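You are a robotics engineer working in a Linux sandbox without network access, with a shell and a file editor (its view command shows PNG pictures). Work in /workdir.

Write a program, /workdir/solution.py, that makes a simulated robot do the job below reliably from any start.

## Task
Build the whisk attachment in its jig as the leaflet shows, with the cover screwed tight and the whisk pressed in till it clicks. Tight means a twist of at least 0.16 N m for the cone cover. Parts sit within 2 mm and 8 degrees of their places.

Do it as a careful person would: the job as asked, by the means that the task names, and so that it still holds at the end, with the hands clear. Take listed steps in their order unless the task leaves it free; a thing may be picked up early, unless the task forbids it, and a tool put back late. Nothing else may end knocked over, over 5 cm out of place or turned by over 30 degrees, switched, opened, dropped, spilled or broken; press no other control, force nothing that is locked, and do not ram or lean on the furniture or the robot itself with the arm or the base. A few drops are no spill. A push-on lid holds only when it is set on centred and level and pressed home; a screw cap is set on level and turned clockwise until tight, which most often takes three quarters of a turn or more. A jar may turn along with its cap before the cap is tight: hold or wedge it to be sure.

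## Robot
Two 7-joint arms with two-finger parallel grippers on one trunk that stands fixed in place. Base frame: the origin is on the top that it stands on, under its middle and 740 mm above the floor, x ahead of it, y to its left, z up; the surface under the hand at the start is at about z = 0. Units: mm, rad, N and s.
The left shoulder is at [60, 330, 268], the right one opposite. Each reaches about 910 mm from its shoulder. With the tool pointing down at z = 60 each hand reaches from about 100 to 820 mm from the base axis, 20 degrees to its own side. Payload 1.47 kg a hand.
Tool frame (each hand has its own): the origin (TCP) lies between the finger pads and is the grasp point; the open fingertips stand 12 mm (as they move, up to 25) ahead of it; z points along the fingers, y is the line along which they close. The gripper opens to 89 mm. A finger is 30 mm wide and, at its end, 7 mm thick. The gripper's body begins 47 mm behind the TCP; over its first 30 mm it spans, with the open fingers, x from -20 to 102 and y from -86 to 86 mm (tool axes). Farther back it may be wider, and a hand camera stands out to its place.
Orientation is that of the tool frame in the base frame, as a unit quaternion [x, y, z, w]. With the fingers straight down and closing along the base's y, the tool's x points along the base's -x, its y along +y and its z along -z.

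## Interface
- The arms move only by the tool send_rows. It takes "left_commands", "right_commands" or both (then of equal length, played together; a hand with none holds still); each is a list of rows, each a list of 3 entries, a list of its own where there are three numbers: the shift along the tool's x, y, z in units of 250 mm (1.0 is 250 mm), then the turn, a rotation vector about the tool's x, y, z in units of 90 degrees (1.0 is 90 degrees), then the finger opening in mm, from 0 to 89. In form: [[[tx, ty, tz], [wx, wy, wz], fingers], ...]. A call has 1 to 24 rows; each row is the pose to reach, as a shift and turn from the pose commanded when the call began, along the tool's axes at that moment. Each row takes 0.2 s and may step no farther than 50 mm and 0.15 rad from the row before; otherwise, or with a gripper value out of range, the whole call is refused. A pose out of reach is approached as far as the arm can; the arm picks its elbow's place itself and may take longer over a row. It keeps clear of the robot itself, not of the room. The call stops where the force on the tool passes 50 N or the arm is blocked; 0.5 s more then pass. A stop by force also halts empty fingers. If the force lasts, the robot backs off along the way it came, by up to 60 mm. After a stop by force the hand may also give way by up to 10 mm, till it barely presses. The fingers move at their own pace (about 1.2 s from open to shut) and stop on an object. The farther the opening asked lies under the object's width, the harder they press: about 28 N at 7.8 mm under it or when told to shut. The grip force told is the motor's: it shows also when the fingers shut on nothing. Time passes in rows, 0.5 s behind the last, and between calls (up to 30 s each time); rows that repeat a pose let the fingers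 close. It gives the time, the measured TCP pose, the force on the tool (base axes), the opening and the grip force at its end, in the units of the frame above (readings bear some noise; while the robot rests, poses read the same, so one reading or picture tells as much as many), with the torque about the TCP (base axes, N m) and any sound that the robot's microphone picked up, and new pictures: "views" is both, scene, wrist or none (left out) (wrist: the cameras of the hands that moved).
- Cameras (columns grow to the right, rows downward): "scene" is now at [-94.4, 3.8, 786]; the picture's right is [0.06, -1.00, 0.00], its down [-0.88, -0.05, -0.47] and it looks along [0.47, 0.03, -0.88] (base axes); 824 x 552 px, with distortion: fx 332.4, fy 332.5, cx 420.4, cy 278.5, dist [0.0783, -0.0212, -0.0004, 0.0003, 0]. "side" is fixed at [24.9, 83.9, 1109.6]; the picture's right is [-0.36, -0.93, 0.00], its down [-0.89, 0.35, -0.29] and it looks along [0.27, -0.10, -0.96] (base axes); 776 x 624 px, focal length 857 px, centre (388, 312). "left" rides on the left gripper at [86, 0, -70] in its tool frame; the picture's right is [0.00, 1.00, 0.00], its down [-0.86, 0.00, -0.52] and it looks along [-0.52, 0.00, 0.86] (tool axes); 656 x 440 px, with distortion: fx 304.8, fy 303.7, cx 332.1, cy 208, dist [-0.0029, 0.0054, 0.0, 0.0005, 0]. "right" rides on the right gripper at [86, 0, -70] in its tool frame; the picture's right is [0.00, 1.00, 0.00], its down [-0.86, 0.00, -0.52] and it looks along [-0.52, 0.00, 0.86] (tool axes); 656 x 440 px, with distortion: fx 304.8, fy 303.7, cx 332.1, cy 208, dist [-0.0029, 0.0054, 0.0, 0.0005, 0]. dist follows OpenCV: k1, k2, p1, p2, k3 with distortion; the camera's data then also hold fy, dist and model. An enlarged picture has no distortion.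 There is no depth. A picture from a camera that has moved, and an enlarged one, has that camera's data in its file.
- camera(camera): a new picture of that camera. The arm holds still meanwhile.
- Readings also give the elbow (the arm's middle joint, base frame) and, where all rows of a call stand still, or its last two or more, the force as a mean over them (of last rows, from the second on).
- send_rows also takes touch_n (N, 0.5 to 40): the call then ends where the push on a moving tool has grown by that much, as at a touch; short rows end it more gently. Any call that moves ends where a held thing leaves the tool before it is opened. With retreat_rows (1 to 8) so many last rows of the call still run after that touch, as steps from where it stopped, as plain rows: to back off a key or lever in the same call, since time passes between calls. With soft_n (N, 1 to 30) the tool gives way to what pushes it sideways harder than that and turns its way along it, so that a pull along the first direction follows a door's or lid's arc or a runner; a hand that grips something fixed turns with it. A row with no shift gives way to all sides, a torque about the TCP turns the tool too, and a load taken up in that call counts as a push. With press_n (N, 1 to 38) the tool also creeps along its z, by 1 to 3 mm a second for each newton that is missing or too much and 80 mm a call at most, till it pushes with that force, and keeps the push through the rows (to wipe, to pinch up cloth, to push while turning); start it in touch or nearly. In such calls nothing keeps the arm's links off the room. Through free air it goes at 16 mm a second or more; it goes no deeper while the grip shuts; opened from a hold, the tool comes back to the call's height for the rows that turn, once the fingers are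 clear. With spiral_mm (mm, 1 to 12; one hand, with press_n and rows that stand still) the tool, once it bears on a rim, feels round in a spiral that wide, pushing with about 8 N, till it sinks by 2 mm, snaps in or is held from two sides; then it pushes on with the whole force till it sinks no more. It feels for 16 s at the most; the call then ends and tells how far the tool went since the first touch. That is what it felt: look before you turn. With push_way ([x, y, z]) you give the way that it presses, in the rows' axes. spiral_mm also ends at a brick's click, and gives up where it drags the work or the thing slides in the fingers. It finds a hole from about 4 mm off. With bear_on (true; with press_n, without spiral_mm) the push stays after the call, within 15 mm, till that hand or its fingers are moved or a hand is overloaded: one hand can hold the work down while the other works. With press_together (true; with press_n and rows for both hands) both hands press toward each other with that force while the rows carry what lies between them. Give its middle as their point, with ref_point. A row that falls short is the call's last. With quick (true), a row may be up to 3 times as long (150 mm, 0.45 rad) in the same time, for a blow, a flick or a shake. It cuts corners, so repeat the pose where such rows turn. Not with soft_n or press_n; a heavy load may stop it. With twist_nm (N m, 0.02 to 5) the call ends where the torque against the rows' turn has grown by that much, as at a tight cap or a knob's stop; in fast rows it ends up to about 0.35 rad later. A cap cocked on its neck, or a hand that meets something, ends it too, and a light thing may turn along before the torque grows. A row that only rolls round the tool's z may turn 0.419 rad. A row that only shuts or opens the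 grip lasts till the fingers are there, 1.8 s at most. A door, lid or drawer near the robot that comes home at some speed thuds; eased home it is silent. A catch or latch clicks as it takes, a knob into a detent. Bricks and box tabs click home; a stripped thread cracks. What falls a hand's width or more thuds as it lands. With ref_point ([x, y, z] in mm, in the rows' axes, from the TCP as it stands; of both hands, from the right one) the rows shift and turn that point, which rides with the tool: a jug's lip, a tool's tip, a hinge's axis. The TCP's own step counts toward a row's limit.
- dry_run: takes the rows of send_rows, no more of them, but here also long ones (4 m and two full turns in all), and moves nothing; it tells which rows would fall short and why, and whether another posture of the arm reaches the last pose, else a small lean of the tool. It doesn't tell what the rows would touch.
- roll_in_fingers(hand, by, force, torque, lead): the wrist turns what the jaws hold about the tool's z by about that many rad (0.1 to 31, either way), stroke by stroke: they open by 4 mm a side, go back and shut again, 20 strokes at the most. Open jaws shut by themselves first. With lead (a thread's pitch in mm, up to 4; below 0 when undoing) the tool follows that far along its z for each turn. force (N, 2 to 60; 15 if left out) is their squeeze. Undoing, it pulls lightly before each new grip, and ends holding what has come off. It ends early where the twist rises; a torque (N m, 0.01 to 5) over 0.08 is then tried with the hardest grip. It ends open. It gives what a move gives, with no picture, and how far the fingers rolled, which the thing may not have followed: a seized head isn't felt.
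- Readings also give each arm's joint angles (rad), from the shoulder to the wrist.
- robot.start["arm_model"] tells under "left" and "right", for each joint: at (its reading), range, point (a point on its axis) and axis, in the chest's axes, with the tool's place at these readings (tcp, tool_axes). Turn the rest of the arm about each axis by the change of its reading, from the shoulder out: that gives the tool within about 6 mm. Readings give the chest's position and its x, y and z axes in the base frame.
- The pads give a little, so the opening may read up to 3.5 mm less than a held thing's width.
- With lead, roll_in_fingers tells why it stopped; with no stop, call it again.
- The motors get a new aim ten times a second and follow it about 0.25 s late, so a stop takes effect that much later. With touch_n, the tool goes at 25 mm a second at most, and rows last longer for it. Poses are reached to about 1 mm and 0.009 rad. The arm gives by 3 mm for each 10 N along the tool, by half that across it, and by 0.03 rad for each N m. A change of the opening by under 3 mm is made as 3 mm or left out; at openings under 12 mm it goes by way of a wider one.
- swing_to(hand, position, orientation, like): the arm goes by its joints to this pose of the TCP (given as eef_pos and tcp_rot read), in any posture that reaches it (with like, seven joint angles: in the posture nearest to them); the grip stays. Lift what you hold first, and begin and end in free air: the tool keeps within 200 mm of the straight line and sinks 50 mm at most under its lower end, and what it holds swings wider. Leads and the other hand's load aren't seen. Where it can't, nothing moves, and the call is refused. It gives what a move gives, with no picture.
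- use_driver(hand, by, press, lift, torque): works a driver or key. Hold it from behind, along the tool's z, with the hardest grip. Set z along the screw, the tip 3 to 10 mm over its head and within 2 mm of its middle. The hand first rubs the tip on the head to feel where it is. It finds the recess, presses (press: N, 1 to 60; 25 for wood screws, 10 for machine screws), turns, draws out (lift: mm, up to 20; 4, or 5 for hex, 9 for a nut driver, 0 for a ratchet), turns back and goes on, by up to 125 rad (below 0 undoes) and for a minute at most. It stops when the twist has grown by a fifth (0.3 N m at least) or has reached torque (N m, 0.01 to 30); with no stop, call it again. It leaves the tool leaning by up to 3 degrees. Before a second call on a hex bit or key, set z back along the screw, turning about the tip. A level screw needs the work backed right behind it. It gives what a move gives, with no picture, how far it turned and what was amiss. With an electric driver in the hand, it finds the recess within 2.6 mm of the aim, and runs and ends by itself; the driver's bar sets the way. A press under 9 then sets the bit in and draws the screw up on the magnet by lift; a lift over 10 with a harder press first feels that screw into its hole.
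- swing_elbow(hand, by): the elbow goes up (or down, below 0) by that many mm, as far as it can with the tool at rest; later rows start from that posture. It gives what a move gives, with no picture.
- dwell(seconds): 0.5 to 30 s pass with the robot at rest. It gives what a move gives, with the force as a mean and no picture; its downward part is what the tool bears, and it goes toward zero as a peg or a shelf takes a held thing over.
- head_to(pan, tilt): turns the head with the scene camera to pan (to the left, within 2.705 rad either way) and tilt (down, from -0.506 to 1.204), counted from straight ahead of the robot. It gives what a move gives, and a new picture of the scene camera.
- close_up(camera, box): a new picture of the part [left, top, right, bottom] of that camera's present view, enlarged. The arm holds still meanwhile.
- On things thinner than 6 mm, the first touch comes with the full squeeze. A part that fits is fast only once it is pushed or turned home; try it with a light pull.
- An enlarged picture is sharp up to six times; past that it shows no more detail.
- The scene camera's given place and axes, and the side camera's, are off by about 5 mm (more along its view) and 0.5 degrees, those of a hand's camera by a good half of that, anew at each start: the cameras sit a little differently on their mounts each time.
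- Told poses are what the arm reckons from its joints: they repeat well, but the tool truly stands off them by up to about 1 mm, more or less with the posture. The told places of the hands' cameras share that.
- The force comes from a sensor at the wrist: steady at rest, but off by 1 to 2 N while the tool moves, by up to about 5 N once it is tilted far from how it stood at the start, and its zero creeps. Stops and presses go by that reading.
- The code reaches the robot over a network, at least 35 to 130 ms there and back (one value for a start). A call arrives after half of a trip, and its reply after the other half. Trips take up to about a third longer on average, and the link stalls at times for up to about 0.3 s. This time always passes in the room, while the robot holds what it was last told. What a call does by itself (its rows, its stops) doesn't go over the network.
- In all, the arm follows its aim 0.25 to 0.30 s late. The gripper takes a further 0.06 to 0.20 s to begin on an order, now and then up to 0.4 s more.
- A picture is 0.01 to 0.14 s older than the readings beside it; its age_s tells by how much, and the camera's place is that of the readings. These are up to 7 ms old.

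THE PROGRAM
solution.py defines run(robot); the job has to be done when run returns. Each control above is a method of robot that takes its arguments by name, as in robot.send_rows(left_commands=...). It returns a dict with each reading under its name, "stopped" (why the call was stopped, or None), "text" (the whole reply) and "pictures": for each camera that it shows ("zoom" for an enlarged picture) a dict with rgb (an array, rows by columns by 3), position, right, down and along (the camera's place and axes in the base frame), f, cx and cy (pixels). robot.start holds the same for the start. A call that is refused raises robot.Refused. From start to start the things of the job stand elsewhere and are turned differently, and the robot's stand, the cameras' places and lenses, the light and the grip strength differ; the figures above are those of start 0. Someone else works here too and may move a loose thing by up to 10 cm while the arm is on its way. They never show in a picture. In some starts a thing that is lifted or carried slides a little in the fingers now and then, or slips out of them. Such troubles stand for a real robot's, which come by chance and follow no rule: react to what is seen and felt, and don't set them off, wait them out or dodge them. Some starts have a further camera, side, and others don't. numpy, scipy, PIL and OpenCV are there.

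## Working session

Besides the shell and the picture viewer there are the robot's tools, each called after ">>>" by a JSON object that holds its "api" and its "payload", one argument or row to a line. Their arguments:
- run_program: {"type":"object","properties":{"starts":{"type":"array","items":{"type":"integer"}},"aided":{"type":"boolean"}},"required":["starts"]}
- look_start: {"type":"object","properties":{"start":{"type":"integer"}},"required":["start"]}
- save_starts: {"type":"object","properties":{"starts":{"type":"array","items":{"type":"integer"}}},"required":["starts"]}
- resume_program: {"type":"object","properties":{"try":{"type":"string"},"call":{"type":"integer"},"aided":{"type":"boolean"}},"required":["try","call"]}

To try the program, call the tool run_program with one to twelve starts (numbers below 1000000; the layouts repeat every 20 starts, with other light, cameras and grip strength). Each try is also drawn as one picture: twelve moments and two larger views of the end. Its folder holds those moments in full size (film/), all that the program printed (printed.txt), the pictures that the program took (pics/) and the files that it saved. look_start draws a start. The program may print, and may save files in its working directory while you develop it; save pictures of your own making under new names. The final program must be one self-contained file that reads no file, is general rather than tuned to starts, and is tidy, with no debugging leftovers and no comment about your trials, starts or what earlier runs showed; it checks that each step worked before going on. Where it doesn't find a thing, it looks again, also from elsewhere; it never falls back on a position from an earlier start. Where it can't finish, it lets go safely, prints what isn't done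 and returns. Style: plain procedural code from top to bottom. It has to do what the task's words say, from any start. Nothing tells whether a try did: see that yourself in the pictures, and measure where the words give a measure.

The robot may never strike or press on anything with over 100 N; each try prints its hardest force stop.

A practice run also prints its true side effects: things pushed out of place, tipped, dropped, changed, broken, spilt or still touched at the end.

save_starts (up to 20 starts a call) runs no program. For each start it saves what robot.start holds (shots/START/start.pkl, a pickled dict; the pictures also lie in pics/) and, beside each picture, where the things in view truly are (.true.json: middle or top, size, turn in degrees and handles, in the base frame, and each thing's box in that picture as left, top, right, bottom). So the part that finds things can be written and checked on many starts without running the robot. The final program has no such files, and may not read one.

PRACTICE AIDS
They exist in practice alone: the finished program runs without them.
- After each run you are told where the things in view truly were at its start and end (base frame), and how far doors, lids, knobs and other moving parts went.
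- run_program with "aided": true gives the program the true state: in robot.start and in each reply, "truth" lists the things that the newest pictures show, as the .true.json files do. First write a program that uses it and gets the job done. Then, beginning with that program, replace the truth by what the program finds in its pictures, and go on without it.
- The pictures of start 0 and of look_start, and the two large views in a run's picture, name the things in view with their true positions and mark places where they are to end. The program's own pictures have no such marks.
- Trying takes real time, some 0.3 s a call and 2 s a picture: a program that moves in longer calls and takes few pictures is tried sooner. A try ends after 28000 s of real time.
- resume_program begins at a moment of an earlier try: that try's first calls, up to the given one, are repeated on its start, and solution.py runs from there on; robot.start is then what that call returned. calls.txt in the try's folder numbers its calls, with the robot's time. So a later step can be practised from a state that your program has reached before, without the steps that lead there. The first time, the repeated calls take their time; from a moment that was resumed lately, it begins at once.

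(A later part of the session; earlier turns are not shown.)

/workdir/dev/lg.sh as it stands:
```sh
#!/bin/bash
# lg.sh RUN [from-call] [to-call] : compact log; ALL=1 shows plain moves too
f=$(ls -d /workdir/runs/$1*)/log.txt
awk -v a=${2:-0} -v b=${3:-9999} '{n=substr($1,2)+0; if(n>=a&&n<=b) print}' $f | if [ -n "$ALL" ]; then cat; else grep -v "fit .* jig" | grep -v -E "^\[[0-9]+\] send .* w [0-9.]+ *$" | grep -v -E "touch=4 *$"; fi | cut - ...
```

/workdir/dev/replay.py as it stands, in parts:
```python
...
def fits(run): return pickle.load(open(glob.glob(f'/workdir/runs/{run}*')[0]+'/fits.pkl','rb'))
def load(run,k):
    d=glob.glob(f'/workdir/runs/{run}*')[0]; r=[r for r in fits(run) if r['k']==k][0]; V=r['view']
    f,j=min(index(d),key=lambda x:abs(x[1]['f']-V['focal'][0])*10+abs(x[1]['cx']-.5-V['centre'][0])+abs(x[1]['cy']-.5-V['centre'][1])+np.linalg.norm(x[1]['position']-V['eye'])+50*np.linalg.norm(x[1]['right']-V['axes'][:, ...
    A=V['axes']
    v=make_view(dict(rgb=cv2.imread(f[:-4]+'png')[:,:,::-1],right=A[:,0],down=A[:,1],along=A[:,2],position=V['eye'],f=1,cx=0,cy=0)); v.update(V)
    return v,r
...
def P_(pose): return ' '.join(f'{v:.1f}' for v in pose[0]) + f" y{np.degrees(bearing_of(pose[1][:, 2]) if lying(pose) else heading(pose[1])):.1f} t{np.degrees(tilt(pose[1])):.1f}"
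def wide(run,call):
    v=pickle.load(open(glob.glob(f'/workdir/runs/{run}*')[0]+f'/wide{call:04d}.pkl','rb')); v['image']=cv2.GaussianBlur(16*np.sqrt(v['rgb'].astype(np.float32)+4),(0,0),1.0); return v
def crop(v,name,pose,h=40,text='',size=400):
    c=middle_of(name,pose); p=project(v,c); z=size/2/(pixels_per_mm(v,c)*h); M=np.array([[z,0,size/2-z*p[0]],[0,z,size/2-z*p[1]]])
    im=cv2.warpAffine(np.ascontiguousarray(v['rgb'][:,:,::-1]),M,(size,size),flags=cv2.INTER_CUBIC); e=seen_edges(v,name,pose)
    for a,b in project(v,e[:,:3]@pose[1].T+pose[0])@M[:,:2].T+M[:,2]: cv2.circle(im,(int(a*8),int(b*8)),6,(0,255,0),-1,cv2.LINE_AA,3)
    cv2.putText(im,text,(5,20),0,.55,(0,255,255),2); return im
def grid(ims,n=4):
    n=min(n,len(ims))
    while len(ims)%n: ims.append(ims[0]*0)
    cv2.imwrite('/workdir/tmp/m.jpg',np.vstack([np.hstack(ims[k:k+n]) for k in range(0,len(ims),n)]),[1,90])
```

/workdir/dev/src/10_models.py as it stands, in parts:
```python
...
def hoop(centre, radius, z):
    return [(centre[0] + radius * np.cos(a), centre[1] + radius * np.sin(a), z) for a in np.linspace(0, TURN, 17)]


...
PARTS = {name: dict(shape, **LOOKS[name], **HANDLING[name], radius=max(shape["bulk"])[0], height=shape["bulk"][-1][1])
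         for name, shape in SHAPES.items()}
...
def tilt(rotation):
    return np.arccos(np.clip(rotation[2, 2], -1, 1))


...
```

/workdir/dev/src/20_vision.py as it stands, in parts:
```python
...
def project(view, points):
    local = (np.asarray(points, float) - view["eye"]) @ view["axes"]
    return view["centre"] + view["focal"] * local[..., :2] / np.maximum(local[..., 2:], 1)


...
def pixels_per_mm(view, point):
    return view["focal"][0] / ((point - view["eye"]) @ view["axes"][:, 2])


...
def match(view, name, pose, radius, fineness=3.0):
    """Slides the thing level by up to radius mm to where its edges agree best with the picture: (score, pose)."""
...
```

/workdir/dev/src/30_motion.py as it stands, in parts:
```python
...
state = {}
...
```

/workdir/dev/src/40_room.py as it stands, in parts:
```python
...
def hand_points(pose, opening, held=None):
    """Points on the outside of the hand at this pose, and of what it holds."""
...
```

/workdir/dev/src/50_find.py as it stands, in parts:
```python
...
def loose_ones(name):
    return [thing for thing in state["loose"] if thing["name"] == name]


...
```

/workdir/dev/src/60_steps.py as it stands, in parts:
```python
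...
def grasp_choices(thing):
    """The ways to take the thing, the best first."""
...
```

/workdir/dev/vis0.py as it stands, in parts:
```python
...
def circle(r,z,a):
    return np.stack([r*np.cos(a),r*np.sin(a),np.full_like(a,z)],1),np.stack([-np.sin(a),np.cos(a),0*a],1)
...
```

```bash
cd /workdir; ALL=1 W=200 dev/lg.sh 036 | sed 's/ q .* g / g /'
```

```text
[261] >> take seal
[262] dry every row is in reach
[263] send l 454.1 234.0 169.0 56.8 y29.4 l0.1 F 0.1 0.2 -0.2 T 0.0 g 0.1 w 34.8  
[264]   srch 1 seal 238.0 168.1 0.1 y-0.0 t0.0 s 1.03
[265] send l 455.2 238.2 167.9 37.5 y29.4 l0.1 F 0.1 0.4 0.0 T -0.01 g 0.1 w 34.8  
[266] send l 456.5 237.6 168.4 27.2 y29.4 l0.1 F 0.1 0.1 -0.1 T -0.01 g 0.0 w 34.8 touch=4 
[267] send l 457.9 237.7 168.3 27.5 y29.4 l0.1 F 0.1 0.2 0.0 T -0.01 g 1.4 w 19.2  
[267] OFFSET -1.7 0
[267] >> line_up left 0
[268] send l 461.1 410.7 68.4 126.8 y33.7 l-0.1 F -0.2 0.2 0.0 T -0.01 g 1.6 w 19.2  
[269]   fit 2 seal 411.3 68.5 99.4 y4.3 t0.3 s 0.81
[270]   fit 3 spindle 381.2 49.3 47.4 y-54.9 t0.0 s 0.94
[270]   fit 4 spindle 381.2 49.2 47.5 y-46.9 t0.0 s 0.94
[271] send l 464.2 380.5 49.0 120.4 y34.0 l-0.4 F 0.2 0.2 -0.1 T -0.01 g 1.2 w 19.2  
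[272] send l 465.4 379.4 47.9 120.2 y34.0 l0.3 F 0.2 0.2 -0.2 T -0.01 g 1.3 w 19.2  
[273] send l 466.8 379.1 48.3 110.1 y34.1 l-0.1 F 0.5 -0.3 1.2 T -0.01 g 2.2 w 19.6 touch=7 
[273] lower True
[274] send l 468.0 378.9 48.6 109.6 y34.1 l-0.1 F 0.4 0.2 0.0 T -0.01 g 0.0 w 24.4  
[275] send l 468.9 378.6 48.8 117.9 y34.1 l-0.2 F 0.0 0.2 -0.1 T -0.02 g 0.1 w 24.4  
[276] send l 469.9 379.0 48.5 117.6 y34.1 l-0.2 F 0.0 0.1 -0.2 T -0.02 g 0.1 w 29.6  
[277] send l 471.5 412.7 71.0 128.0 y34.0 l-0.0 F -0.1 0.1 -0.1 T -0.01 g 0.1 w 29.6  
[278]   fit 5 seal 381.9 51.3 76.3 y-0.0 t1.3 s 0.32
[278]   fit 6 seal 378.0 48.8 82.7 y0.0 t1.2 s 0.4
[279] send l 474.6 380.1 87.0 128.0 y91.6 l0.2 F -0.1 0.4 -0.1 T -0.01 g 0.0 w 29.6  
[280]   fit 7 seal 379.1 52.2 75.5 y-0.0 t1.1 s 0.3
[280]   fit 8 seal 379.8 48.5 83.0 y-0.0 t0.5 s 0.33
[280] SITS False
[281] send l 477.6 381.1 49.0 128.3 y34.3 l0.1 F 0.1 0.3 -0.2 T -0.01 g 0.0 w 29.6  
[281] >> press_seal left
[282] send l 478.4 381.0 49.0 126.1 y34.3 l0.1 F 0.1 0.3 -0.1 T -0.01 g 0.0 w 29.6  
[283] send l 479.8 381.1 48.9 126.0 y34.3 l0.1 F 0.0 0.4 -0.1 T -0.01 g 0.0 w 14.4  
[284] send l 482.2 381.6 49.2 116.8 y34.3 l0.1 F -0.6 0.7 1.2 T 0.0 g 2.0 w 15.2 touch=10 stopped in row 9 (left hand): TOUCH
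[285] send l 483.0 381.2 49.5 125.3 y34.3 l-0.0 F 0.2 0.5 -0.1 T -0.02 g 0.0 w 14.4  
[286] send l 486.6 381.2 49.4 126.4 y124.1 l0.0 F -0.2 0.4 -0.1 T -0.01 g 0.0 w 14.4  
[287] send l 489.4 382.1 48.3 112.9 y124.1 l0.0 F 0.1 0.3 0.8 T -0.01 g 1.2 w 14.8 touch=10 stopped in row 10 (left hand): TOUCH
[288] send l 490.4 380.9 49.5 126.8 y124.1 l0.1 F 0.0 0.4 -0.2 T -0.01 g 0.0 w 14.4  
[289] send l 492.8 381.4 49.1 125.7 y79.7 l0.3 F 0.2 0.1 -0.1 T -0.01 g 0.0 w 14.4  
[290] send l 495.2 382.1 49.2 115.5 y79.1 l0.2 F -0.5 1.1 0.9 T -0.02 g 0.4 w 14.8 touch=10 stopped in row 9 (left hand): TOUCH
[291] send l 496.2 381.5 49.0 126.3 y79.3 l0.1 F 0.1 0.2 -0.2 T -0.02 g 0.1 w 14.4  
[292] send l 499.8 381.1 49.3 125.8 y169.1 l0.1 F 0.0 0.2 0.1 T -0.01 g 0.0 w 14.4  
[293] send l 502.4 381.4 48.7 116.0 y169.1 l0.1 F 0.3 0.4 0.7 T -0.01 g 1.4 w 15.2 touch=10 stopped in row 10 (left hand): TOUCH
[294] send l 503.4 381.0 49.4 125.9 y169.4 l0.1 F -0.2 0.2 -0.4 T -0.01 g 0.1 w 14.4  
[295] send l 505.8 381.2 49.5 125.9 y124.3 l0.2 F -0.1 0.3 -0.4 T -0.01 g 0.0 w 14.4  
[296] send l 508.6 381.6 48.5 112.5 y124.5 l0.2 F -0.1 -0.1 0.6 T -0.01 g 0.0 w 14.4 touch=10 stopped in row 10 (left hand): TOUCH
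[297] send l 509.6 381.2 48.8 122.6 y124.5 l-0.2 F 0.1 0.2 -0.2 T -0.02 g 0.1 w 14.4  
[298] send l 511.0 381.2 48.8 122.6 y124.5 l-0.2 F 0.0 0.2 -0.4 T -0.01 g 0.0 w 29.6  
[299] send l 512.6 359.5 80.7 128.1 y124.5 l0.3 F 0.0 0.3 -0.2 T -0.01 g 0.1 w 29.6  
[300]   fit 9 seal 376.9 49.3 77.4 y-0.0 t1.1 s 0.3
[300]   fit 10 seal 377.4 48.5 80.3 y0.0 t0.7 s 0.29
[301] send l 515.8 396.3 84.1 127.8 y67.0 l-0.1 F -0.2 0.4 0.0 T -0.01 g 0.0 w 29.6  
[302]   fit 11 seal 381.5 51.3 75.1 y-0.0 t0.5 s 0.29
[302]   fit 12 seal 379.0 47.9 83.6 y-0.0 t0.5 s 0.28
[302] SITS False
```

```bash
cd /workdir; W=200 dev/lg.sh 034_start156 440 464 | sed 's/ q .* g / g /' | grep -v "srch.* s -" | awk '!/srch/ || $NF>0.5' | head -70; echo; W=200 dev/lg.sh 034_start141 437 472 | sed 's/ q .* g / g /' | awk '!/srch/ || $NF>0.4' | head -50
```

```text
[440]   fit 121 seal 330.3 52.0 77.4 y22.6 t1.1 s 0.29
[440]   fit 122 seal 330.0 50.2 81.8 y22.6 t0.8 s 0.3
[440] TROUBLE the seal isn't in its place
[440] MARK trouble
[440] >> survey
[443] swin l 822.7 330.2 460.2 319.7 y74.7 l-0.1 F 0.4 -0.1 0.3 T 0.01 g 0.2 w 30.1  
[444] swin r 825.0 330.2 -459.8 320.0 y-74.3 l0.3 F 0.0 0.0 0.1 T 0.01 g 0.1 w 31.7  
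[445] head r 826.1 329.9 -459.6 320.1 y-74.3 l0.2 F -0.1 0.1 0.0 T 0.01 g 0.0 w 31.7 pan=0.0 tilt=1.09 
[452] swin l 830.6 330.5 460.1 319.4 y74.6 l-0.1 F 0.6 -0.7 0.9 T 0.01 g 0.0 w 30.1  
[453] swin r 832.9 329.8 -459.7 319.4 y-74.6 l0.0 F 0.1 0.0 0.1 T 0.01 g 0.0 w 31.7  
[453] NOTED 4s whisk 236 -144 T83 MISSING ['seal']
[453] >> sits_already seal
[456]   fit 123 seal 331.4 50.4 76.1 y-0.0 t1.1 s 0.3
[456]   fit 124 seal 328.5 49.4 82.1 y-0.0 t0.7 s 0.35
[458]   fit 125 seal 330.0 52.1 79.0 y-0.0 t1.2 s 0.29
[458]   fit 126 seal 329.7 50.4 81.9 y-0.0 t0.7 s 0.32
[458] >> look_closely seal
[460]   fit 154 seal 335.4 -17.2 19.5 y90.1 t101.2 s 0.62
[460]   fit 155 seal 335.3 -17.2 19.5 y90.2 t101.3 s 0.61
[460]   fit 156 seal 303.6 42.7 19.4 y-165.8 t93.6 s 0.6
[460]   fit 157 seal 303.7 42.4 19.6 y-166.3 t93.6 s 0.63
[460]   fit 158 seal 309.8 31.2 21.5 y-138.0 t92.9 s 0.62
[460]   fit 159 seal 309.4 31.5 23.7 y-139.1 t93.0 s 0.63
[461]   srch 170 seal 276.1 57.9 10.5 y-1.0 t90.0 s 0.61
[461]   srch 172 seal 276.0 76.9 10.5 y0.3 t90.0 s 0.61
[461]   srch 174 seal 275.8 96.7 10.5 y-0.4 t90.0 s 0.53
[461]   srch 176 seal 276.7 56.8 18.5 y-1.7 t90.0 s 0.63
[461]   srch 178 seal 276.4 88.7 18.5 y1.2 t90.0 s 0.57
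[461]   fit 187 seal 275.6 57.4 11.3 y0.2 t93.8 s 0.62
[461]   fit 188 seal 275.7 56.9 11.6 y0.1 t93.8 s 0.63
[461]   fit 189 seal 275.6 76.9 11.2 y0.2 t93.9 s 0.64
[461]   fit 190 seal 275.6 76.8 11.3 y0.2 t93.9 s 0.62
[461]   fit 191 seal 276.2 56.9 19.6 y0.2 t93.9 s 0.65
[461]   fit 192 seal 276.2 56.9 20.3 y0.1 t93.9 s 0.65
[462]   srch 213 seal 356.9 39.7 18.5 y-36.5 t90.0 s 1.02
[462]   fit 220 seal 346.8 -17.0 19.6 y91.2 t101.5 s 0.61
[462]   fit 221 seal 346.8 -17.0 19.7 y91.2 t101.5 s 0.6
[462]   fit 222 seal 325.9 12.7 19.7 y73.6 t91.2 s 0.54
[462]   fit 223 seal 326.0 12.7 20.1 y73.8 t91.2 s 0.56
[462]   fit 224 seal 356.9 39.7 18.5 y-36.5 t90.0 s 0.0
[462]   fit 225 seal 356.3 38.5 18.3 y-39.8 t88.6 s 0.5
[463]   fit 253 seal 365.8 67.1 10.3 y13.3 t91.9 s 0.45
[463]   fit 254 seal 365.8 67.2 10.0 y13.9 t93.2 s 0.45
[463] MARK 12 fitted
[463] >> take seal
[463] TROUBLE no hand reaches the seal
[463] MARK trouble
[463] >> survey

[437]   fit 105 seal 379.8 52.9 75.8 y2.9 t1.7 s 0.39
[437]   fit 106 seal 381.0 50.1 82.9 y2.9 t0.1 s 0.27
[437] TROUBLE the seal isn't in its place
[437] MARK trouble
[437] >> survey
[439] swin l 792.7 330.5 460.1 320.0 y74.5 l0.1 F 0.5 0.2 0.2 T 0.01 g 0.1 w 30.0  
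[440] swin r 794.9 330.4 -459.6 319.7 y-74.6 l0.0 F 0.1 0.3 0.7 T -0.01 g 0.0 w 28.0  
[441] head r 796.0 330.1 -459.5 319.8 y-74.6 l-0.2 F 0.2 0.3 0.6 T 0.0 g 0.0 w 28.0 pan=0.0 tilt=1.09 
[448] swin l 800.6 329.8 460.0 319.5 y74.6 l-0.1 F 0.5 0.3 0.1 T 0.01 g 0.0 w 30.0  
[449] swin r 802.9 330.0 -459.9 319.9 y-74.7 l0.0 F 0.2 0.5 0.7 T -0.01 g 0.0 w 28.0  
[449] NOTED 4s whisk 524 23 T83; seal 420 -77 T90 MISSING []
[449] >> take whisk
[451]   srchw 524.2 23.3 5.5 y-147.4 t82.6 1.19
[451]   fit 107 whisk 524.5 23.4 5.2 y-147.5 t82.8 s 0.57
[454] >> put_down left
[457] send l 826.0 337.5 -94.8 27.4 y41.7 l-0.3 F 0.6 0.4 0.7 T 0.01 g 27.9 w 14.0 touch=3 stopped in row 10 (left hand): TOUCH
[460] MARK 12 fitted
[460] >> take seal
[464]   srch 110 seal 411.2 -91.8 10.5 y-1.4 t90.0 s 0.57
[464]   fit 111 seal 411.2 -91.6 10.6 y-1.0 t93.0 s 0.5
[464]   fit 112 seal 411.2 -91.4 10.4 y-1.1 t92.9 s 0.48
[465] dry every row is in reach
[467]   srch 115 seal 431.6 -84.9 10.5 y90.2 t90.0 s 0.49
[467]   fit 116 seal 431.6 -84.6 10.6 y90.4 t86.0 s 0.63
[467]   fit 117 seal 431.9 -84.6 10.9 y90.4 t86.0 s 0.63
[468] dry every row is in reach
[471] TROUBLE the seal isn't where it was seen
[471] MARK trouble
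[471] >> survey
[472] swin l 854.3 330.3 460.3 319.7 y74.7 l0.1 F 0.4 0.4 0.1 T 0.01 g 0.1 w 23.6  
```

```bash
cd /workdir; cat > dev/story.sh <<'E'
#!/bin/bash
# story.sh RUN from to : steps, troubles and best fits only
W=${W:-190} /workdir/dev/lg.sh $1 $2 $3 | sed 's/ q .* g / g /' | grep -v -E "swin|head r|MARK trouble" | awk -v m=${M:-0.5} '!/ (srch|fit) [0-9]/ || $NF>m' | awk '/dry/{n++; if(n>2) next} !/dry/{if(n>2) print "   (" n " dry)"; n=0} {print}'
E
chmod +x dev/story.sh; grep -n TROUBLE runs/034_start144/log.txt; grep -n TROUBLE runs/034_start145/log.txt; grep -n TROUBLE runs/034_start150/log.txt; grep -n TROUBLE runs/034_start155/log.txt
```

```text
47:[37] TROUBLE the cup isn't where it was seen
90:[75] TROUBLE the bush slipped out of the fingers
153:[131] TROUBLE the carrier slipped out of the fingers
179:[148] TROUBLE the carrier isn't where it was seen
204:[164] TROUBLE the carrier isn't where it was seen
640:[194] TROUBLE the carrier isn't where it was seen
1475:[238] TROUBLE the carrier isn't where it was seen
52:[36] TROUBLE the cup isn't where it was seen
156:[123] TROUBLE the planet slipped out of the fingers
174:[140] TROUBLE the fingers met something on the way to the planet
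192:[157] TROUBLE the fingers met something on the way to the planet
210:[174] TROUBLE the fingers met something on the way to the planet
244:[197] TROUBLE the fingers met something on the way to the planet
66:[53] TROUBLE the bush slipped out of the fingers
88:[75] TROUBLE the planet slipped out of the fingers
156:[126] TROUBLE the sun pinion slipped out of the fingers
280:[227] TROUBLE the ring gear slipped out of the fingers
321:[263] TROUBLE the spindle slipped out of the fingers
496:[298] TROUBLE no hand reaches the spindle
787:[325] TROUBLE no hand reaches the spindle
1079:[353] TROUBLE no hand reaches the spindle
1369:[379] TROUBLE no hand reaches the spindle
93:[76] TROUBLE the sun pinion slipped out of the fingers
133:[111] TROUBLE no hand reaches the sun pinion
172:[142] TROUBLE the sun pinion isn't where it was seen
550:[174] TROUBLE no hand reaches the sun pinion
1256:[223] TROUBLE the sun pinion isn't where it was seen
```

```bash
cd /workdir; dev/story.sh 034_start144 125 165; echo; dev/story.sh 034_start145 118 158
```

```text
[126]   srch 37 carrier 188.9 107.7 0.1 y84.2 t0.2 s 1.17
[129] >> line_up left 0
[131] DROPPED carrier row 4 of 13 [328.2, 35.0, 86.0] w 0.0 None
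[131] TROUBLE the carrier slipped out of the fingers
[131] >> survey
[144] NOTED 24s whisk 338 -180 T83; cover 246 343; ring gear 348 237; spindle 507 -326; spacer 184 -184; seal 270 24; planet 460 90; bearing 558 -259; planet 481 -44; carrier 255 77 T180; pl
[144] >> take carrier
[145] dry every row is in reach
[148] TROUBLE the carrier isn't where it was seen
[148] >> survey
[160] NOTED 24s whisk 338 -180 T83; cover 246 343; ring gear 348 237; spindle 507 -326; spacer 184 -184; seal 270 24; planet 460 90; bearing 558 -259; planet 481 -44; carrier 256 77 T180 MIS
[160] >> take carrier
[161] dry every row is in reach
[164] TROUBLE the carrier isn't where it was seen
[164] >> survey

[118]   srch 48 planet 517.7 -267.2 -0.1 y19.7 t0.0 s 1.98
[121] >> line_up right 0
[123] DROPPED planet row 2 of 9 [457.3, -172.1, 94.1] w 0.0 None
[123] TROUBLE the planet slipped out of the fingers
[123] >> survey
[135] NOTED 13s whisk 319 -411 T83; ring gear 252 -17; bearing 340 -256; cover 233 -164; seal 303 18; spindle 639 -395; spacer 258 -325; planet 455 -376; planet 440 -344; planet 502 -221 T90
[135] >> take planet
[136] dry every row is in reach
[138]   srch 49 planet 511.9 -212.4 0.0 y23.8 t0.0 s 0.61
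[138]   srch 50 planet 516.6 -210.9 2.5 y-151.2 t18.9 s 0.62
[138]   srch 51 planet 502.9 -220.6 7.7 y42.1 t90.0 s 0.96
[140] send r 287.9 515.9 -208.7 31.9 y-137.8 l-8.5 F -0.9 0.2 0.5 T 0.01 g 0.0 w 22.0 touch=4 stopped in row 4 (right hand): TOUCH
[140] TROUBLE the fingers met something on the way to the planet
[140] >> survey
[152] NOTED 13s whisk 319 -411 T83; ring gear 252 -17; bearing 340 -256; cover 233 -164; seal 303 18; spindle 639 -395; spacer 258 -325; planet 455 -376; planet 440 -344; planet 502 -221 T90
[152] >> take planet
[153] dry every row is in reach
[155]   srch 52 planet 511.9 -212.7 0.0 y23.9 t0.0 s 0.65
[155]   srch 53 planet 516.7 -211.1 2.5 y-151.8 t18.9 s 0.66
[155]   srch 54 planet 502.9 -220.9 7.8 y42.1 t90.0 s 0.98
[157] send r 326.2 516.8 -208.9 32.3 y-138.1 l-8.8 F -1.0 0.4 0.6 T 0.01 g 0.0 w 22.0 touch=4 stopped in row 4 (right hand): TOUCH
[157] TROUBLE the fingers met something on the way to the planet
[157] >> survey
```

```bash
cd /workdir; dev/story.sh 034_start150 50 128; dev/story.sh 034_start150 260 299 | head -40; echo; dev/story.sh 034_start155 70 143
```

```text
[51] >> line_up left 0
[53] DROPPED bush row 4 of 9 [409.9, 15.9, 74.7] w 0.0 None
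[53] TROUBLE the bush slipped out of the fingers
[53] >> survey
[66] NOTED 11s whisk 323 -92 T83; cover 291 190; ring gear 166 -5; carrier 206 -89; spindle 210 218; bearing 362 -336; sun pinion 272 -73; planet 331 108; spacer 227 107; seal 348 358; plane
[66] >> take planet
[69]   srch 24 planet 481.7 50.9 0.1 y17.0 t0.0 s 2.03
[72] >> put_down left
[75] DROPPED planet row 3 of 10 [401.1, 113.6, 42.2] w 0.0 None
[75] TROUBLE the planet slipped out of the fingers
[75] >> survey
[87] NOTED 13s whisk 322 -91 T83; cover 291 190; carrier 206 -89; ring gear 166 -5; spindle 210 218; bearing 362 -336; sun pinion 272 -73; planet 331 108; spacer 227 107; seal 348 358; plane
[87] >> take planet
[88] dry every row is in reach
[91]   srch 25 planet 426.5 95.8 -0.0 y15.0 t0.0 s 0.51
[91]   srch 27 planet 435.0 86.9 7.7 y134.4 t90.0 s 0.94
[94] >> put_down right
[96] dry every row is in reach
[99] send r 206.3 319.2 -164.6 31.5 y-59.3 l68.8 F 0.3 -0.1 -0.1 T 0.05 g 27.6 w 12.9 touch=3 stopped in row 5 (right hand): TOUCH
[102] MARK 1 fitted
[102] >> take bush
[105]   srch 28 bush 425.8 58.3 -0.3 y0.0 t0.0 s 0.53
[105]   srch 29 bush 424.4 57.9 3.2 y-90.0 t18.9 s 0.53
[105]   srch 30 bush 421.4 51.1 10.0 y62.7 t90.0 s 0.58
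[105]   fit 31 bush 422.5 53.1 7.5 y-90.0 t0.7 s 0.9
[105]   fit 32 bush 422.4 53.1 7.5 y-90.0 t0.6 s 0.89
[105]   fit 33 bush 422.5 53.1 7.5 y0.0 t0.7 s 0.9
[105]   fit 34 bush 422.4 53.1 7.5 y-0.0 t0.7 s 0.9
[108] >> line_up left 0
[110]   fit 37 bush 410.6 15.6 44.9 y-23.4 t0.6 s 0.89
[111]   fit 38 cup 380.6 -1.1 9.3 y-89.3 t0.1 s 0.67
[111]   fit 39 cup 380.6 -1.0 9.2 y-89.3 t0.2 s 0.68
[113] send l 232.1 380.7 0.2 59.6 y29.0 l0.0 F -0.2 0.7 0.0 T 0.02 g 27.8 w 19.7 touch=7 
[118]   fit 40 bush 381.0 -1.0 24.0 y-24.0 t0.4 s 0.92
[118] MARK 2 fitted
[118] >> take sun pinion
[121]   srch 41 sun pinion 273.0 -71.5 0.2 y26.2 t0.0 s 1.58
[124] >> line_up right 0
[126] DROPPED sun pinion row 2 of 10 [363.1, -32.0, 91.5] w 0.0 None
[126] TROUBLE the sun pinion slipped out of the fingers
[126] >> survey
[261] >> line_up right 0
[263] DROPPED spindle row 4 of 18 [317.6, 132.8, 111.6] w 0.0 None
[263] TROUBLE the spindle slipped out of the fingers
[263] >> survey
[276] NOTED 6s whisk 322 -92 T83; cover 294 190; bearing 362 -336; spacer 227 107; seal 348 358 MISSING ['spindle']
[276] >> sits_already spindle
[280] >> look_closely spindle
[282]   srch 102 spindle 341.5 -85.4 27.8 y89.4 t110.6 s 0.52
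[282]   srch 108 spindle 383.5 -87.1 27.9 y89.9 t110.6 s 0.55
[282]   srch 112 spindle 374.8 -48.2 67.3 y89.6 t110.6 s 0.7
[282]   fit 113 spindle 342.1 -85.2 32.2 y91.3 t117.0 s 0.55
[282]   fit 115 spindle 383.3 -88.0 25.2 y87.0 t110.4 s 0.51
[282]   fit 116 spindle 383.5 -88.3 24.4 y87.2 t110.4 s 0.55
[282]   fit 117 spindle 373.9 -47.6 68.6 y89.6 t110.1 s 0.58
[282]   fit 118 spindle 373.7 -47.6 68.6 y89.6 t110.1 s 0.58
[284]   srch 162 spindle 385.8 -96.3 27.9 y73.7 t110.6 s 0.53
[284]   srch 164 spindle 401.3 -77.0 27.9 y103.1 t110.6 s 0.62
[284]   srch 166 spindle 413.4 -15.6 67.3 y179.7 t110.6 s 0.74
[284]   srch 168 spindle 399.9 -87.4 27.9 y91.0 t110.6 s 0.56
[284]   srch 170 spindle 428.1 -20.8 27.9 y179.7 t110.6 s 0.97
[284]   srch 172 spindle 428.1 -21.4 27.9 y179.7 t110.6 s 0.97
[284]   srch 176 spindle 430.4 -66.4 19.9 y86.4 t110.6 s 0.52
[284]   fit 179 spindle 414.0 -15.9 65.8 y179.7 t110.5 s 0.53
[284]   fit 180 spindle 415.5 -17.0 61.7 y179.7 t110.5 s 0.53
[284]   fit 181 spindle 428.2 -20.8 27.5 y179.7 t110.6 s 0.55
[284]   fit 182 spindle 428.3 -20.9 27.4 y179.7 t110.5 s 0.56
[284]   fit 183 spindle 428.2 -20.8 27.5 y179.7 t110.6 s 0.52
[284]   fit 184 spindle 428.3 -20.8 27.4 y179.7 t110.6 s 0.55
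[285]   srch 195 spindle 413.5 4.0 67.4 y179.6 t110.6 s 0.85
[285]   srch 201 spindle 428.2 -6.0 27.9 y179.7 t110.6 s 1.01
[285]   srch 203 spindle 428.4 33.4 27.9 y179.6 t110.6 s 0.85
[285]   srch 205 spindle 428.6 51.8 27.9 y179.5 t110.6 s 0.62
[285]   fit 213 spindle 426.9 33.4 32.0 y179.6 t110.6 s 0.51
[285]   fit 214 spindle 412.1 4.1 71.3 y179.7 t110.6 s 0.54
[285]   fit 215 spindle 411.6 4.2 72.4 y179.7 t110.6 s 0.54
[285]   fit 216 spindle 428.3 -5.9 27.7 y179.7 t110.6 s 0.6
[285]   fit 217 spindle 428.5 -6.1 27.2 y179.7 t110.6 s 0.59
[285] MARK 8 fitted
[285] >> take whisk
[288]   srchw 321.8 -88.0 5.5 y1.8 t82.6 1.18

[71]   srch 28 sun pinion 270.8 -238.7 0.1 y12.1 t0.0 s 1.48
[74] >> line_up right 0
[76] DROPPED sun pinion row 4 of 12 [380.0, -119.0, 80.8] w 0.0 None
[76] TROUBLE the sun pinion slipped out of the fingers
[76] >> survey
[88] NOTED 16s whisk 442 -353 T83; cover 337 288; ring gear 222 -60; spindle 378 -333; carrier 201 250; bearing 262 -351; planet 300 -139; planet 348 -166; spacer 277 17; seal 333 206; plane
[88] >> take planet
[91]   srch 29 planet 300.6 -139.0 0.1 y8.1 t0.0 s 2.01
[94] >> put_down right
[97] send r 213.7 259.8 -124.7 30.0 y-49.3 l0.0 F 0.4 0.0 0.2 T 0.0 g 28.2 w 12.7 touch=3 stopped in row 8 (right hand): TOUCH
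[100] MARK 2 fitted
[100] >> take planet
[102]   srch 30 planet 348.2 -166.7 0.0 y11.9 t0.0 s 1.97
[105] >> put_down right
[108] send r 229.2 360.7 -200.7 30.3 y-71.4 l0.2 F 0.3 0.1 0.7 T 0.0 g 28.3 w 13.2 touch=3 stopped in row 8 (right hand): TOUCH
[111] MARK 2 fitted
[111] >> take sun pinion
[111] TROUBLE no hand reaches the sun pinion
[111] >> survey
[123] NOTED 15s whisk 442 -353 T83; cover 337 288; ring gear 222 -60; spindle 378 -333; carrier 201 250; bearing 262 -351; planet 260 -124; planet 359 -200; spacer 277 18; seal 333 206; plan
[123] >> take whisk
[126]   srchw 453.0 -365.0 22.6 y-65.3 t90.5 0.8
[126]   fit 31 whisk 452.6 -364.6 22.3 y-65.3 t90.5 s 0.54
[129] >> put_down right
[131] dry every row is in reach
[135] send r 293.4 268.4 155.9 33.7 y-41.6 l7.6 F 0.5 0.0 1.4 T 0.0 g 26.5 w 43.3 touch=3 stopped in row 9 (right hand): TOUCH
[138] MARK 2 fitted
[138] >> take sun pinion
[139] dry every row is in reach
[142] TROUBLE the sun pinion isn't where it was seen
[142] >> survey
```

```bash
cd /workdir; export OMP_NUM_THREADS=1; cat > tmp/v.py <<'E'
exec(open('/workdir/dev/replay.py').read())
ims=[]
def area(run,call,c,h=60):
    im=cv2.imread(f'/workdir/runs/{run}/wide{call:04d}.jpg'); v=wide(run,call); p=project(v,np.r_[c,0]); z=260/(pixels_per_mm(v,np.r_[c,0])*h)
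    ims.append(cv2.warpAffine(im,np.array([[z,0,260-z*p[0]],[0,z,260-z*p[1]]]),(520,520),flags=cv2.INTER_CUBIC))
def f(run,k): im=cv2.imread(f'/workdir/runs/{run}/fit{k:03d}.jpg'); ims.append(cv2.resize(im[:,108:548],(520,520)))
area('034_start144',144,(262,76)); f('034_start144',41); area('034_start145',135,(506,-217)); f('034_start145',51); area('034_start150',276,(255,167),80); area('034_start155',88,(340,-138),70)
grid(ims,3)
E
python tmp/v.py; dev/lg.sh 034_start144 145 148 | cut -c1-100
```

```text
[145] dry every row is in reach
[148]   srch 38 carrier 265.4 77.8 0.0 y40.0 t0.0 s 0.15
[148]   srch 39 carrier 260.3 76.3 6.0 y0.0 t18.9 s 0.14
[148]   srch 40 carrier 253.0 72.6 22.5 y0.0 t180.0 s 0.19
[148]   srch 41 carrier 258.4 58.4 18.4 y105.0 t90.0 s 0.17
[148]   srch 42 carrier 259.2 72.9 21.3 y15.0 t107.2 s 0.2
[148]   fit 43 carrier 257.8 58.6 17.9 y105.2 t87.6 s 0.33
[148]   fit 44 carrier 257.6 58.6 18.0 y105.3 t87.5 s 0.32
[148]   fit 45 carrier 253.7 72.5 22.2 y99.9 t176.9 s 0.32
[148]   fit 46 carrier 253.7 72.4 22.1 y102.5 t176.9 s 0.35
[148]   fit 47 carrier 256.2 72.4 22.1 y12.1 t106.1 s 0.26
[148]   fit 48 carrier 254.9 72.0 22.9 y11.1 t104.3 s 0.27
[148] TROUBLE the carrier isn't where it was seen
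[148] MARK trouble
[148] >> survey
```

View /workdir/tmp/m.jpg

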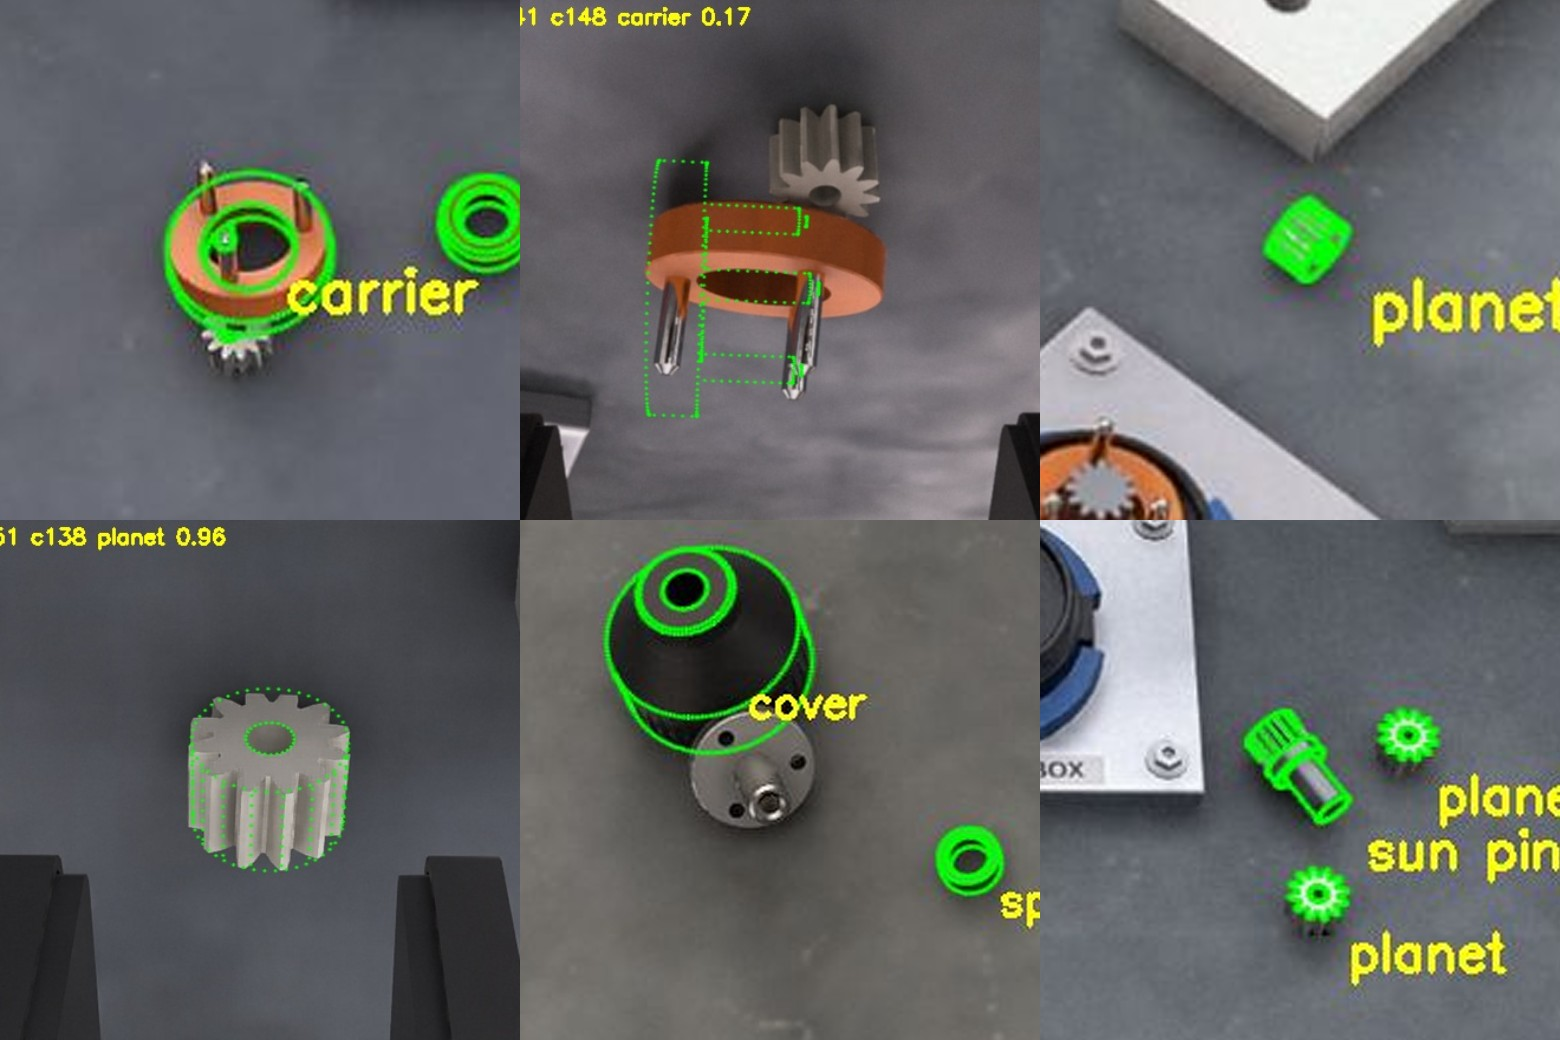

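```bash
cd /workdir; export OMP_NUM_THREADS=1; cat > tmp/v.py <<'E'
exec(open('/workdir/dev/replay.py').read())
ims=[]
def plan(run,call,wcall,name,hand=None,pose=None,op=None,h=110):
    state.update(pickle.load(open(f'/workdir/runs/{run}/state_{call}.pkl','rb')))
    t=min(loose_ones(name),key=lambda t:np.linalg.norm(t['pose'][0]-state['jig'][0])); c=t['pose'][0][:2]
    print(run,P_(t['pose']),state['jig'][0]); ch=grasp_choices(t)
    for x in ch[:4]: print({k:np.round(v,2) if not isinstance(v,str) else v for k,v in x.items()})
    v=wide(run,wcall); im=v['rgb'][:,:,::-1].copy(); p=project(v,np.r_[c,0]); z=390/(pixels_per_mm(v,np.r_[c,0])*h); M=np.array([[z,0,390-z*p[0]],[0,z,390-z*p[1]]])
    im=cv2.warpAffine(im,M,(780,780),flags=cv2.INTER_CUBIC); pr=lambda P:(project(v,P)@M[:,:2].T+M[:,2]).astype(int)
    for x,y,r,top in state['furniture']: cv2.polylines(im,[pr(np.array(hoop((x,y),r,top)))],False,(0,200,255),1)
    if pose is not None:
        for q in pr(hand_points(pose,op)[:70]): cv2.circle(im,tuple(q.tolist()),2,(255,0,255),-1)
    ims.append(im)
plan('034_start145',140,135,'planet','right',np.array([515.9,-208.7,31.9,np.radians(-137.8),np.radians(-8.5)]),22)
plan('034_start155',111,123,'sun pinion')
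grid(ims,2)
E
python tmp/v.py
```

```text
034_start145 502.9 -220.6 7.7 y42.1 t90.0 [ 410.34535364 -156.50112259    8.        ]
{'cost': np.float64(223.17), 'gap': np.float64(7.28), 'hand': 'right', 'pose': array([ 5.0764e+02, -2.1636e+02,  3.0430e+01, -2.4100e+00,  4.0000e-01]), 'opening': np.int64(22), 'waist': array([ 5, 15])}
{'cost': np.float64(227.12), 'gap': np.float64(3.79), 'hand': 'right', 'pose': array([ 5.0764e+02, -2.1636e+02,  3.0430e+01, -2.4100e+00,  4.0000e-01]), 'opening': np.int64(29), 'waist': array([ 5, 15])}
{'cost': np.float64(267.07), 'gap': np.float64(8.81), 'hand': 'right', 'pose': array([ 501.06, -222.3 ,   29.7 ,   -2.41,    0.8 ]), 'opening': np.int64(22), 'waist': array([ 5, 15])}
{'cost': np.float64(269.15), 'gap': np.float64(5.79), 'hand': 'right', 'pose': array([ 501.06, -222.3 ,   29.7 ,   -2.41,    0.8 ]), 'opening': np.int64(29), 'waist': array([ 5, 15])}
034_start155 326.9 -144.8 7.7 y32.3 t90.0 [379.83582645 -49.65179487   8.        ]
```

View /workdir/tmp/m.jpg

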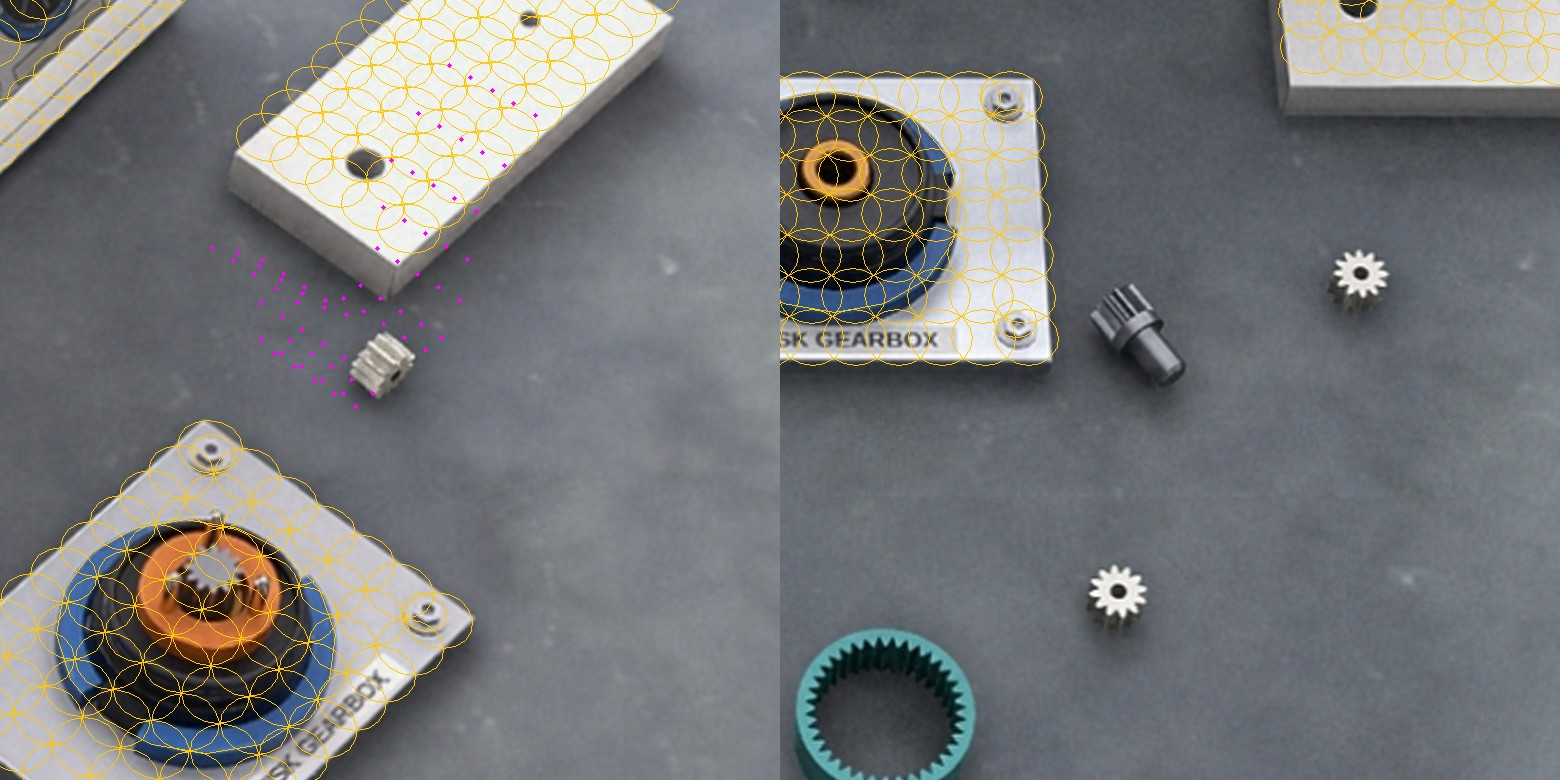

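```bash
cd /workdir; export OMP_NUM_THREADS=1; cat > dev/dataset.py <<'E'
# collects hand pictures: inspections that were followed by a good grip (truth = best pose), and look_closely pictures
import re,glob,pickle,numpy as np
pos=[];neg=[]
for d in sorted(glob.glob('/workdir/runs/03[0-9]_start*')+glob.glob('/workdir/runs/0[4-9][0-9]_start*')):
    run=d.split('/')[-1]
    try: L=open(d+'/log.txt').read().split('\n'); F={r['k']:r for r in pickle.load(open(d+'/fits.pkl','rb'))}
    except Exception: continue
    mode=None; cur=[]
    for l in L:
        m=re.match(r'\[(\d+)\] >> (\w+) ?(.*)',l)
        if m:
            if mode=='take' and cur and m[2] in('line_up','put_down'):
                last=[k for c,k in cur if c==cur[-1][0]]; S=[k for k in last if 'bench' in F[k]['view']]
                sr=[k for k in last if len(F[k]['a'])==3 and np.ndim(F[k]['a'][0])==1]
                if sr:
                    k=max(sr,key=lambda k:F[k]['share'])
                    if len(sr)<len(last):
                        kk=max((k for k in last if k not in sr),key=lambda k:F[k]['share'])
                        if F[k]['share']<0.7 and F[kk]['share']>0.6: k=kk
                    pos.append((run,k,F[k]['name']))
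            mode=m[2]; cur=[]; continue
        if 'TROUBLE' in l: mode=None
        m=re.match(r'\[(\d+)\]   (srch|fit) (\d+) ',l)
        if m and mode=='take': cur.append((int(m[1]),int(m[3])))
        if m and mode=='look_closely' and F[int(m[3])]['share']>0.45 and m[2]=='srch': neg.append((run,int(m[3]),F[int(m[3])]['name']))
pickle.dump((pos,neg),open('/workdir/tmp/ds.pkl','wb')); print(len(pos),len(neg))
E
python dev/dataset.py; cat > tmp/v.py <<'E'
exec(open('/workdir/dev/replay.py').read())
pos,neg=pickle.load(open('/workdir/tmp/ds.pkl','rb')); ims=[]
for run,k,name in pos:
    r=[r for r in fits(run) if r['k']==k][0]
    if tilt(r['out'][1])>0.1 or r['out'][0][2]>3:
        v,r=load(run,k); ims.append(crop(v,name,r['out'],PARTS[name]['radius']+18,f"{run[-3:]} {k} {r['share']:.2f} t{np.degrees(tilt(r['out'][1])):.0f}",260))
print(len(ims)); grid(ims,6)
import collections; print(collections.Counter((r,n) for r,k,n in neg))
E
python tmp/v.py
```

```text
387 276
7
Counter({('032_start134', 'planet'): 84, ('034_start150', 'spindle'): 77, ('034_start156', 'seal'): 34, ('034_start155', 'sun pinion'): 29, ('034_start141', 'seal'): 25, ('034_start144', 'carrier'): 18, ('032_start127', 'sun pinion'): 9})
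```

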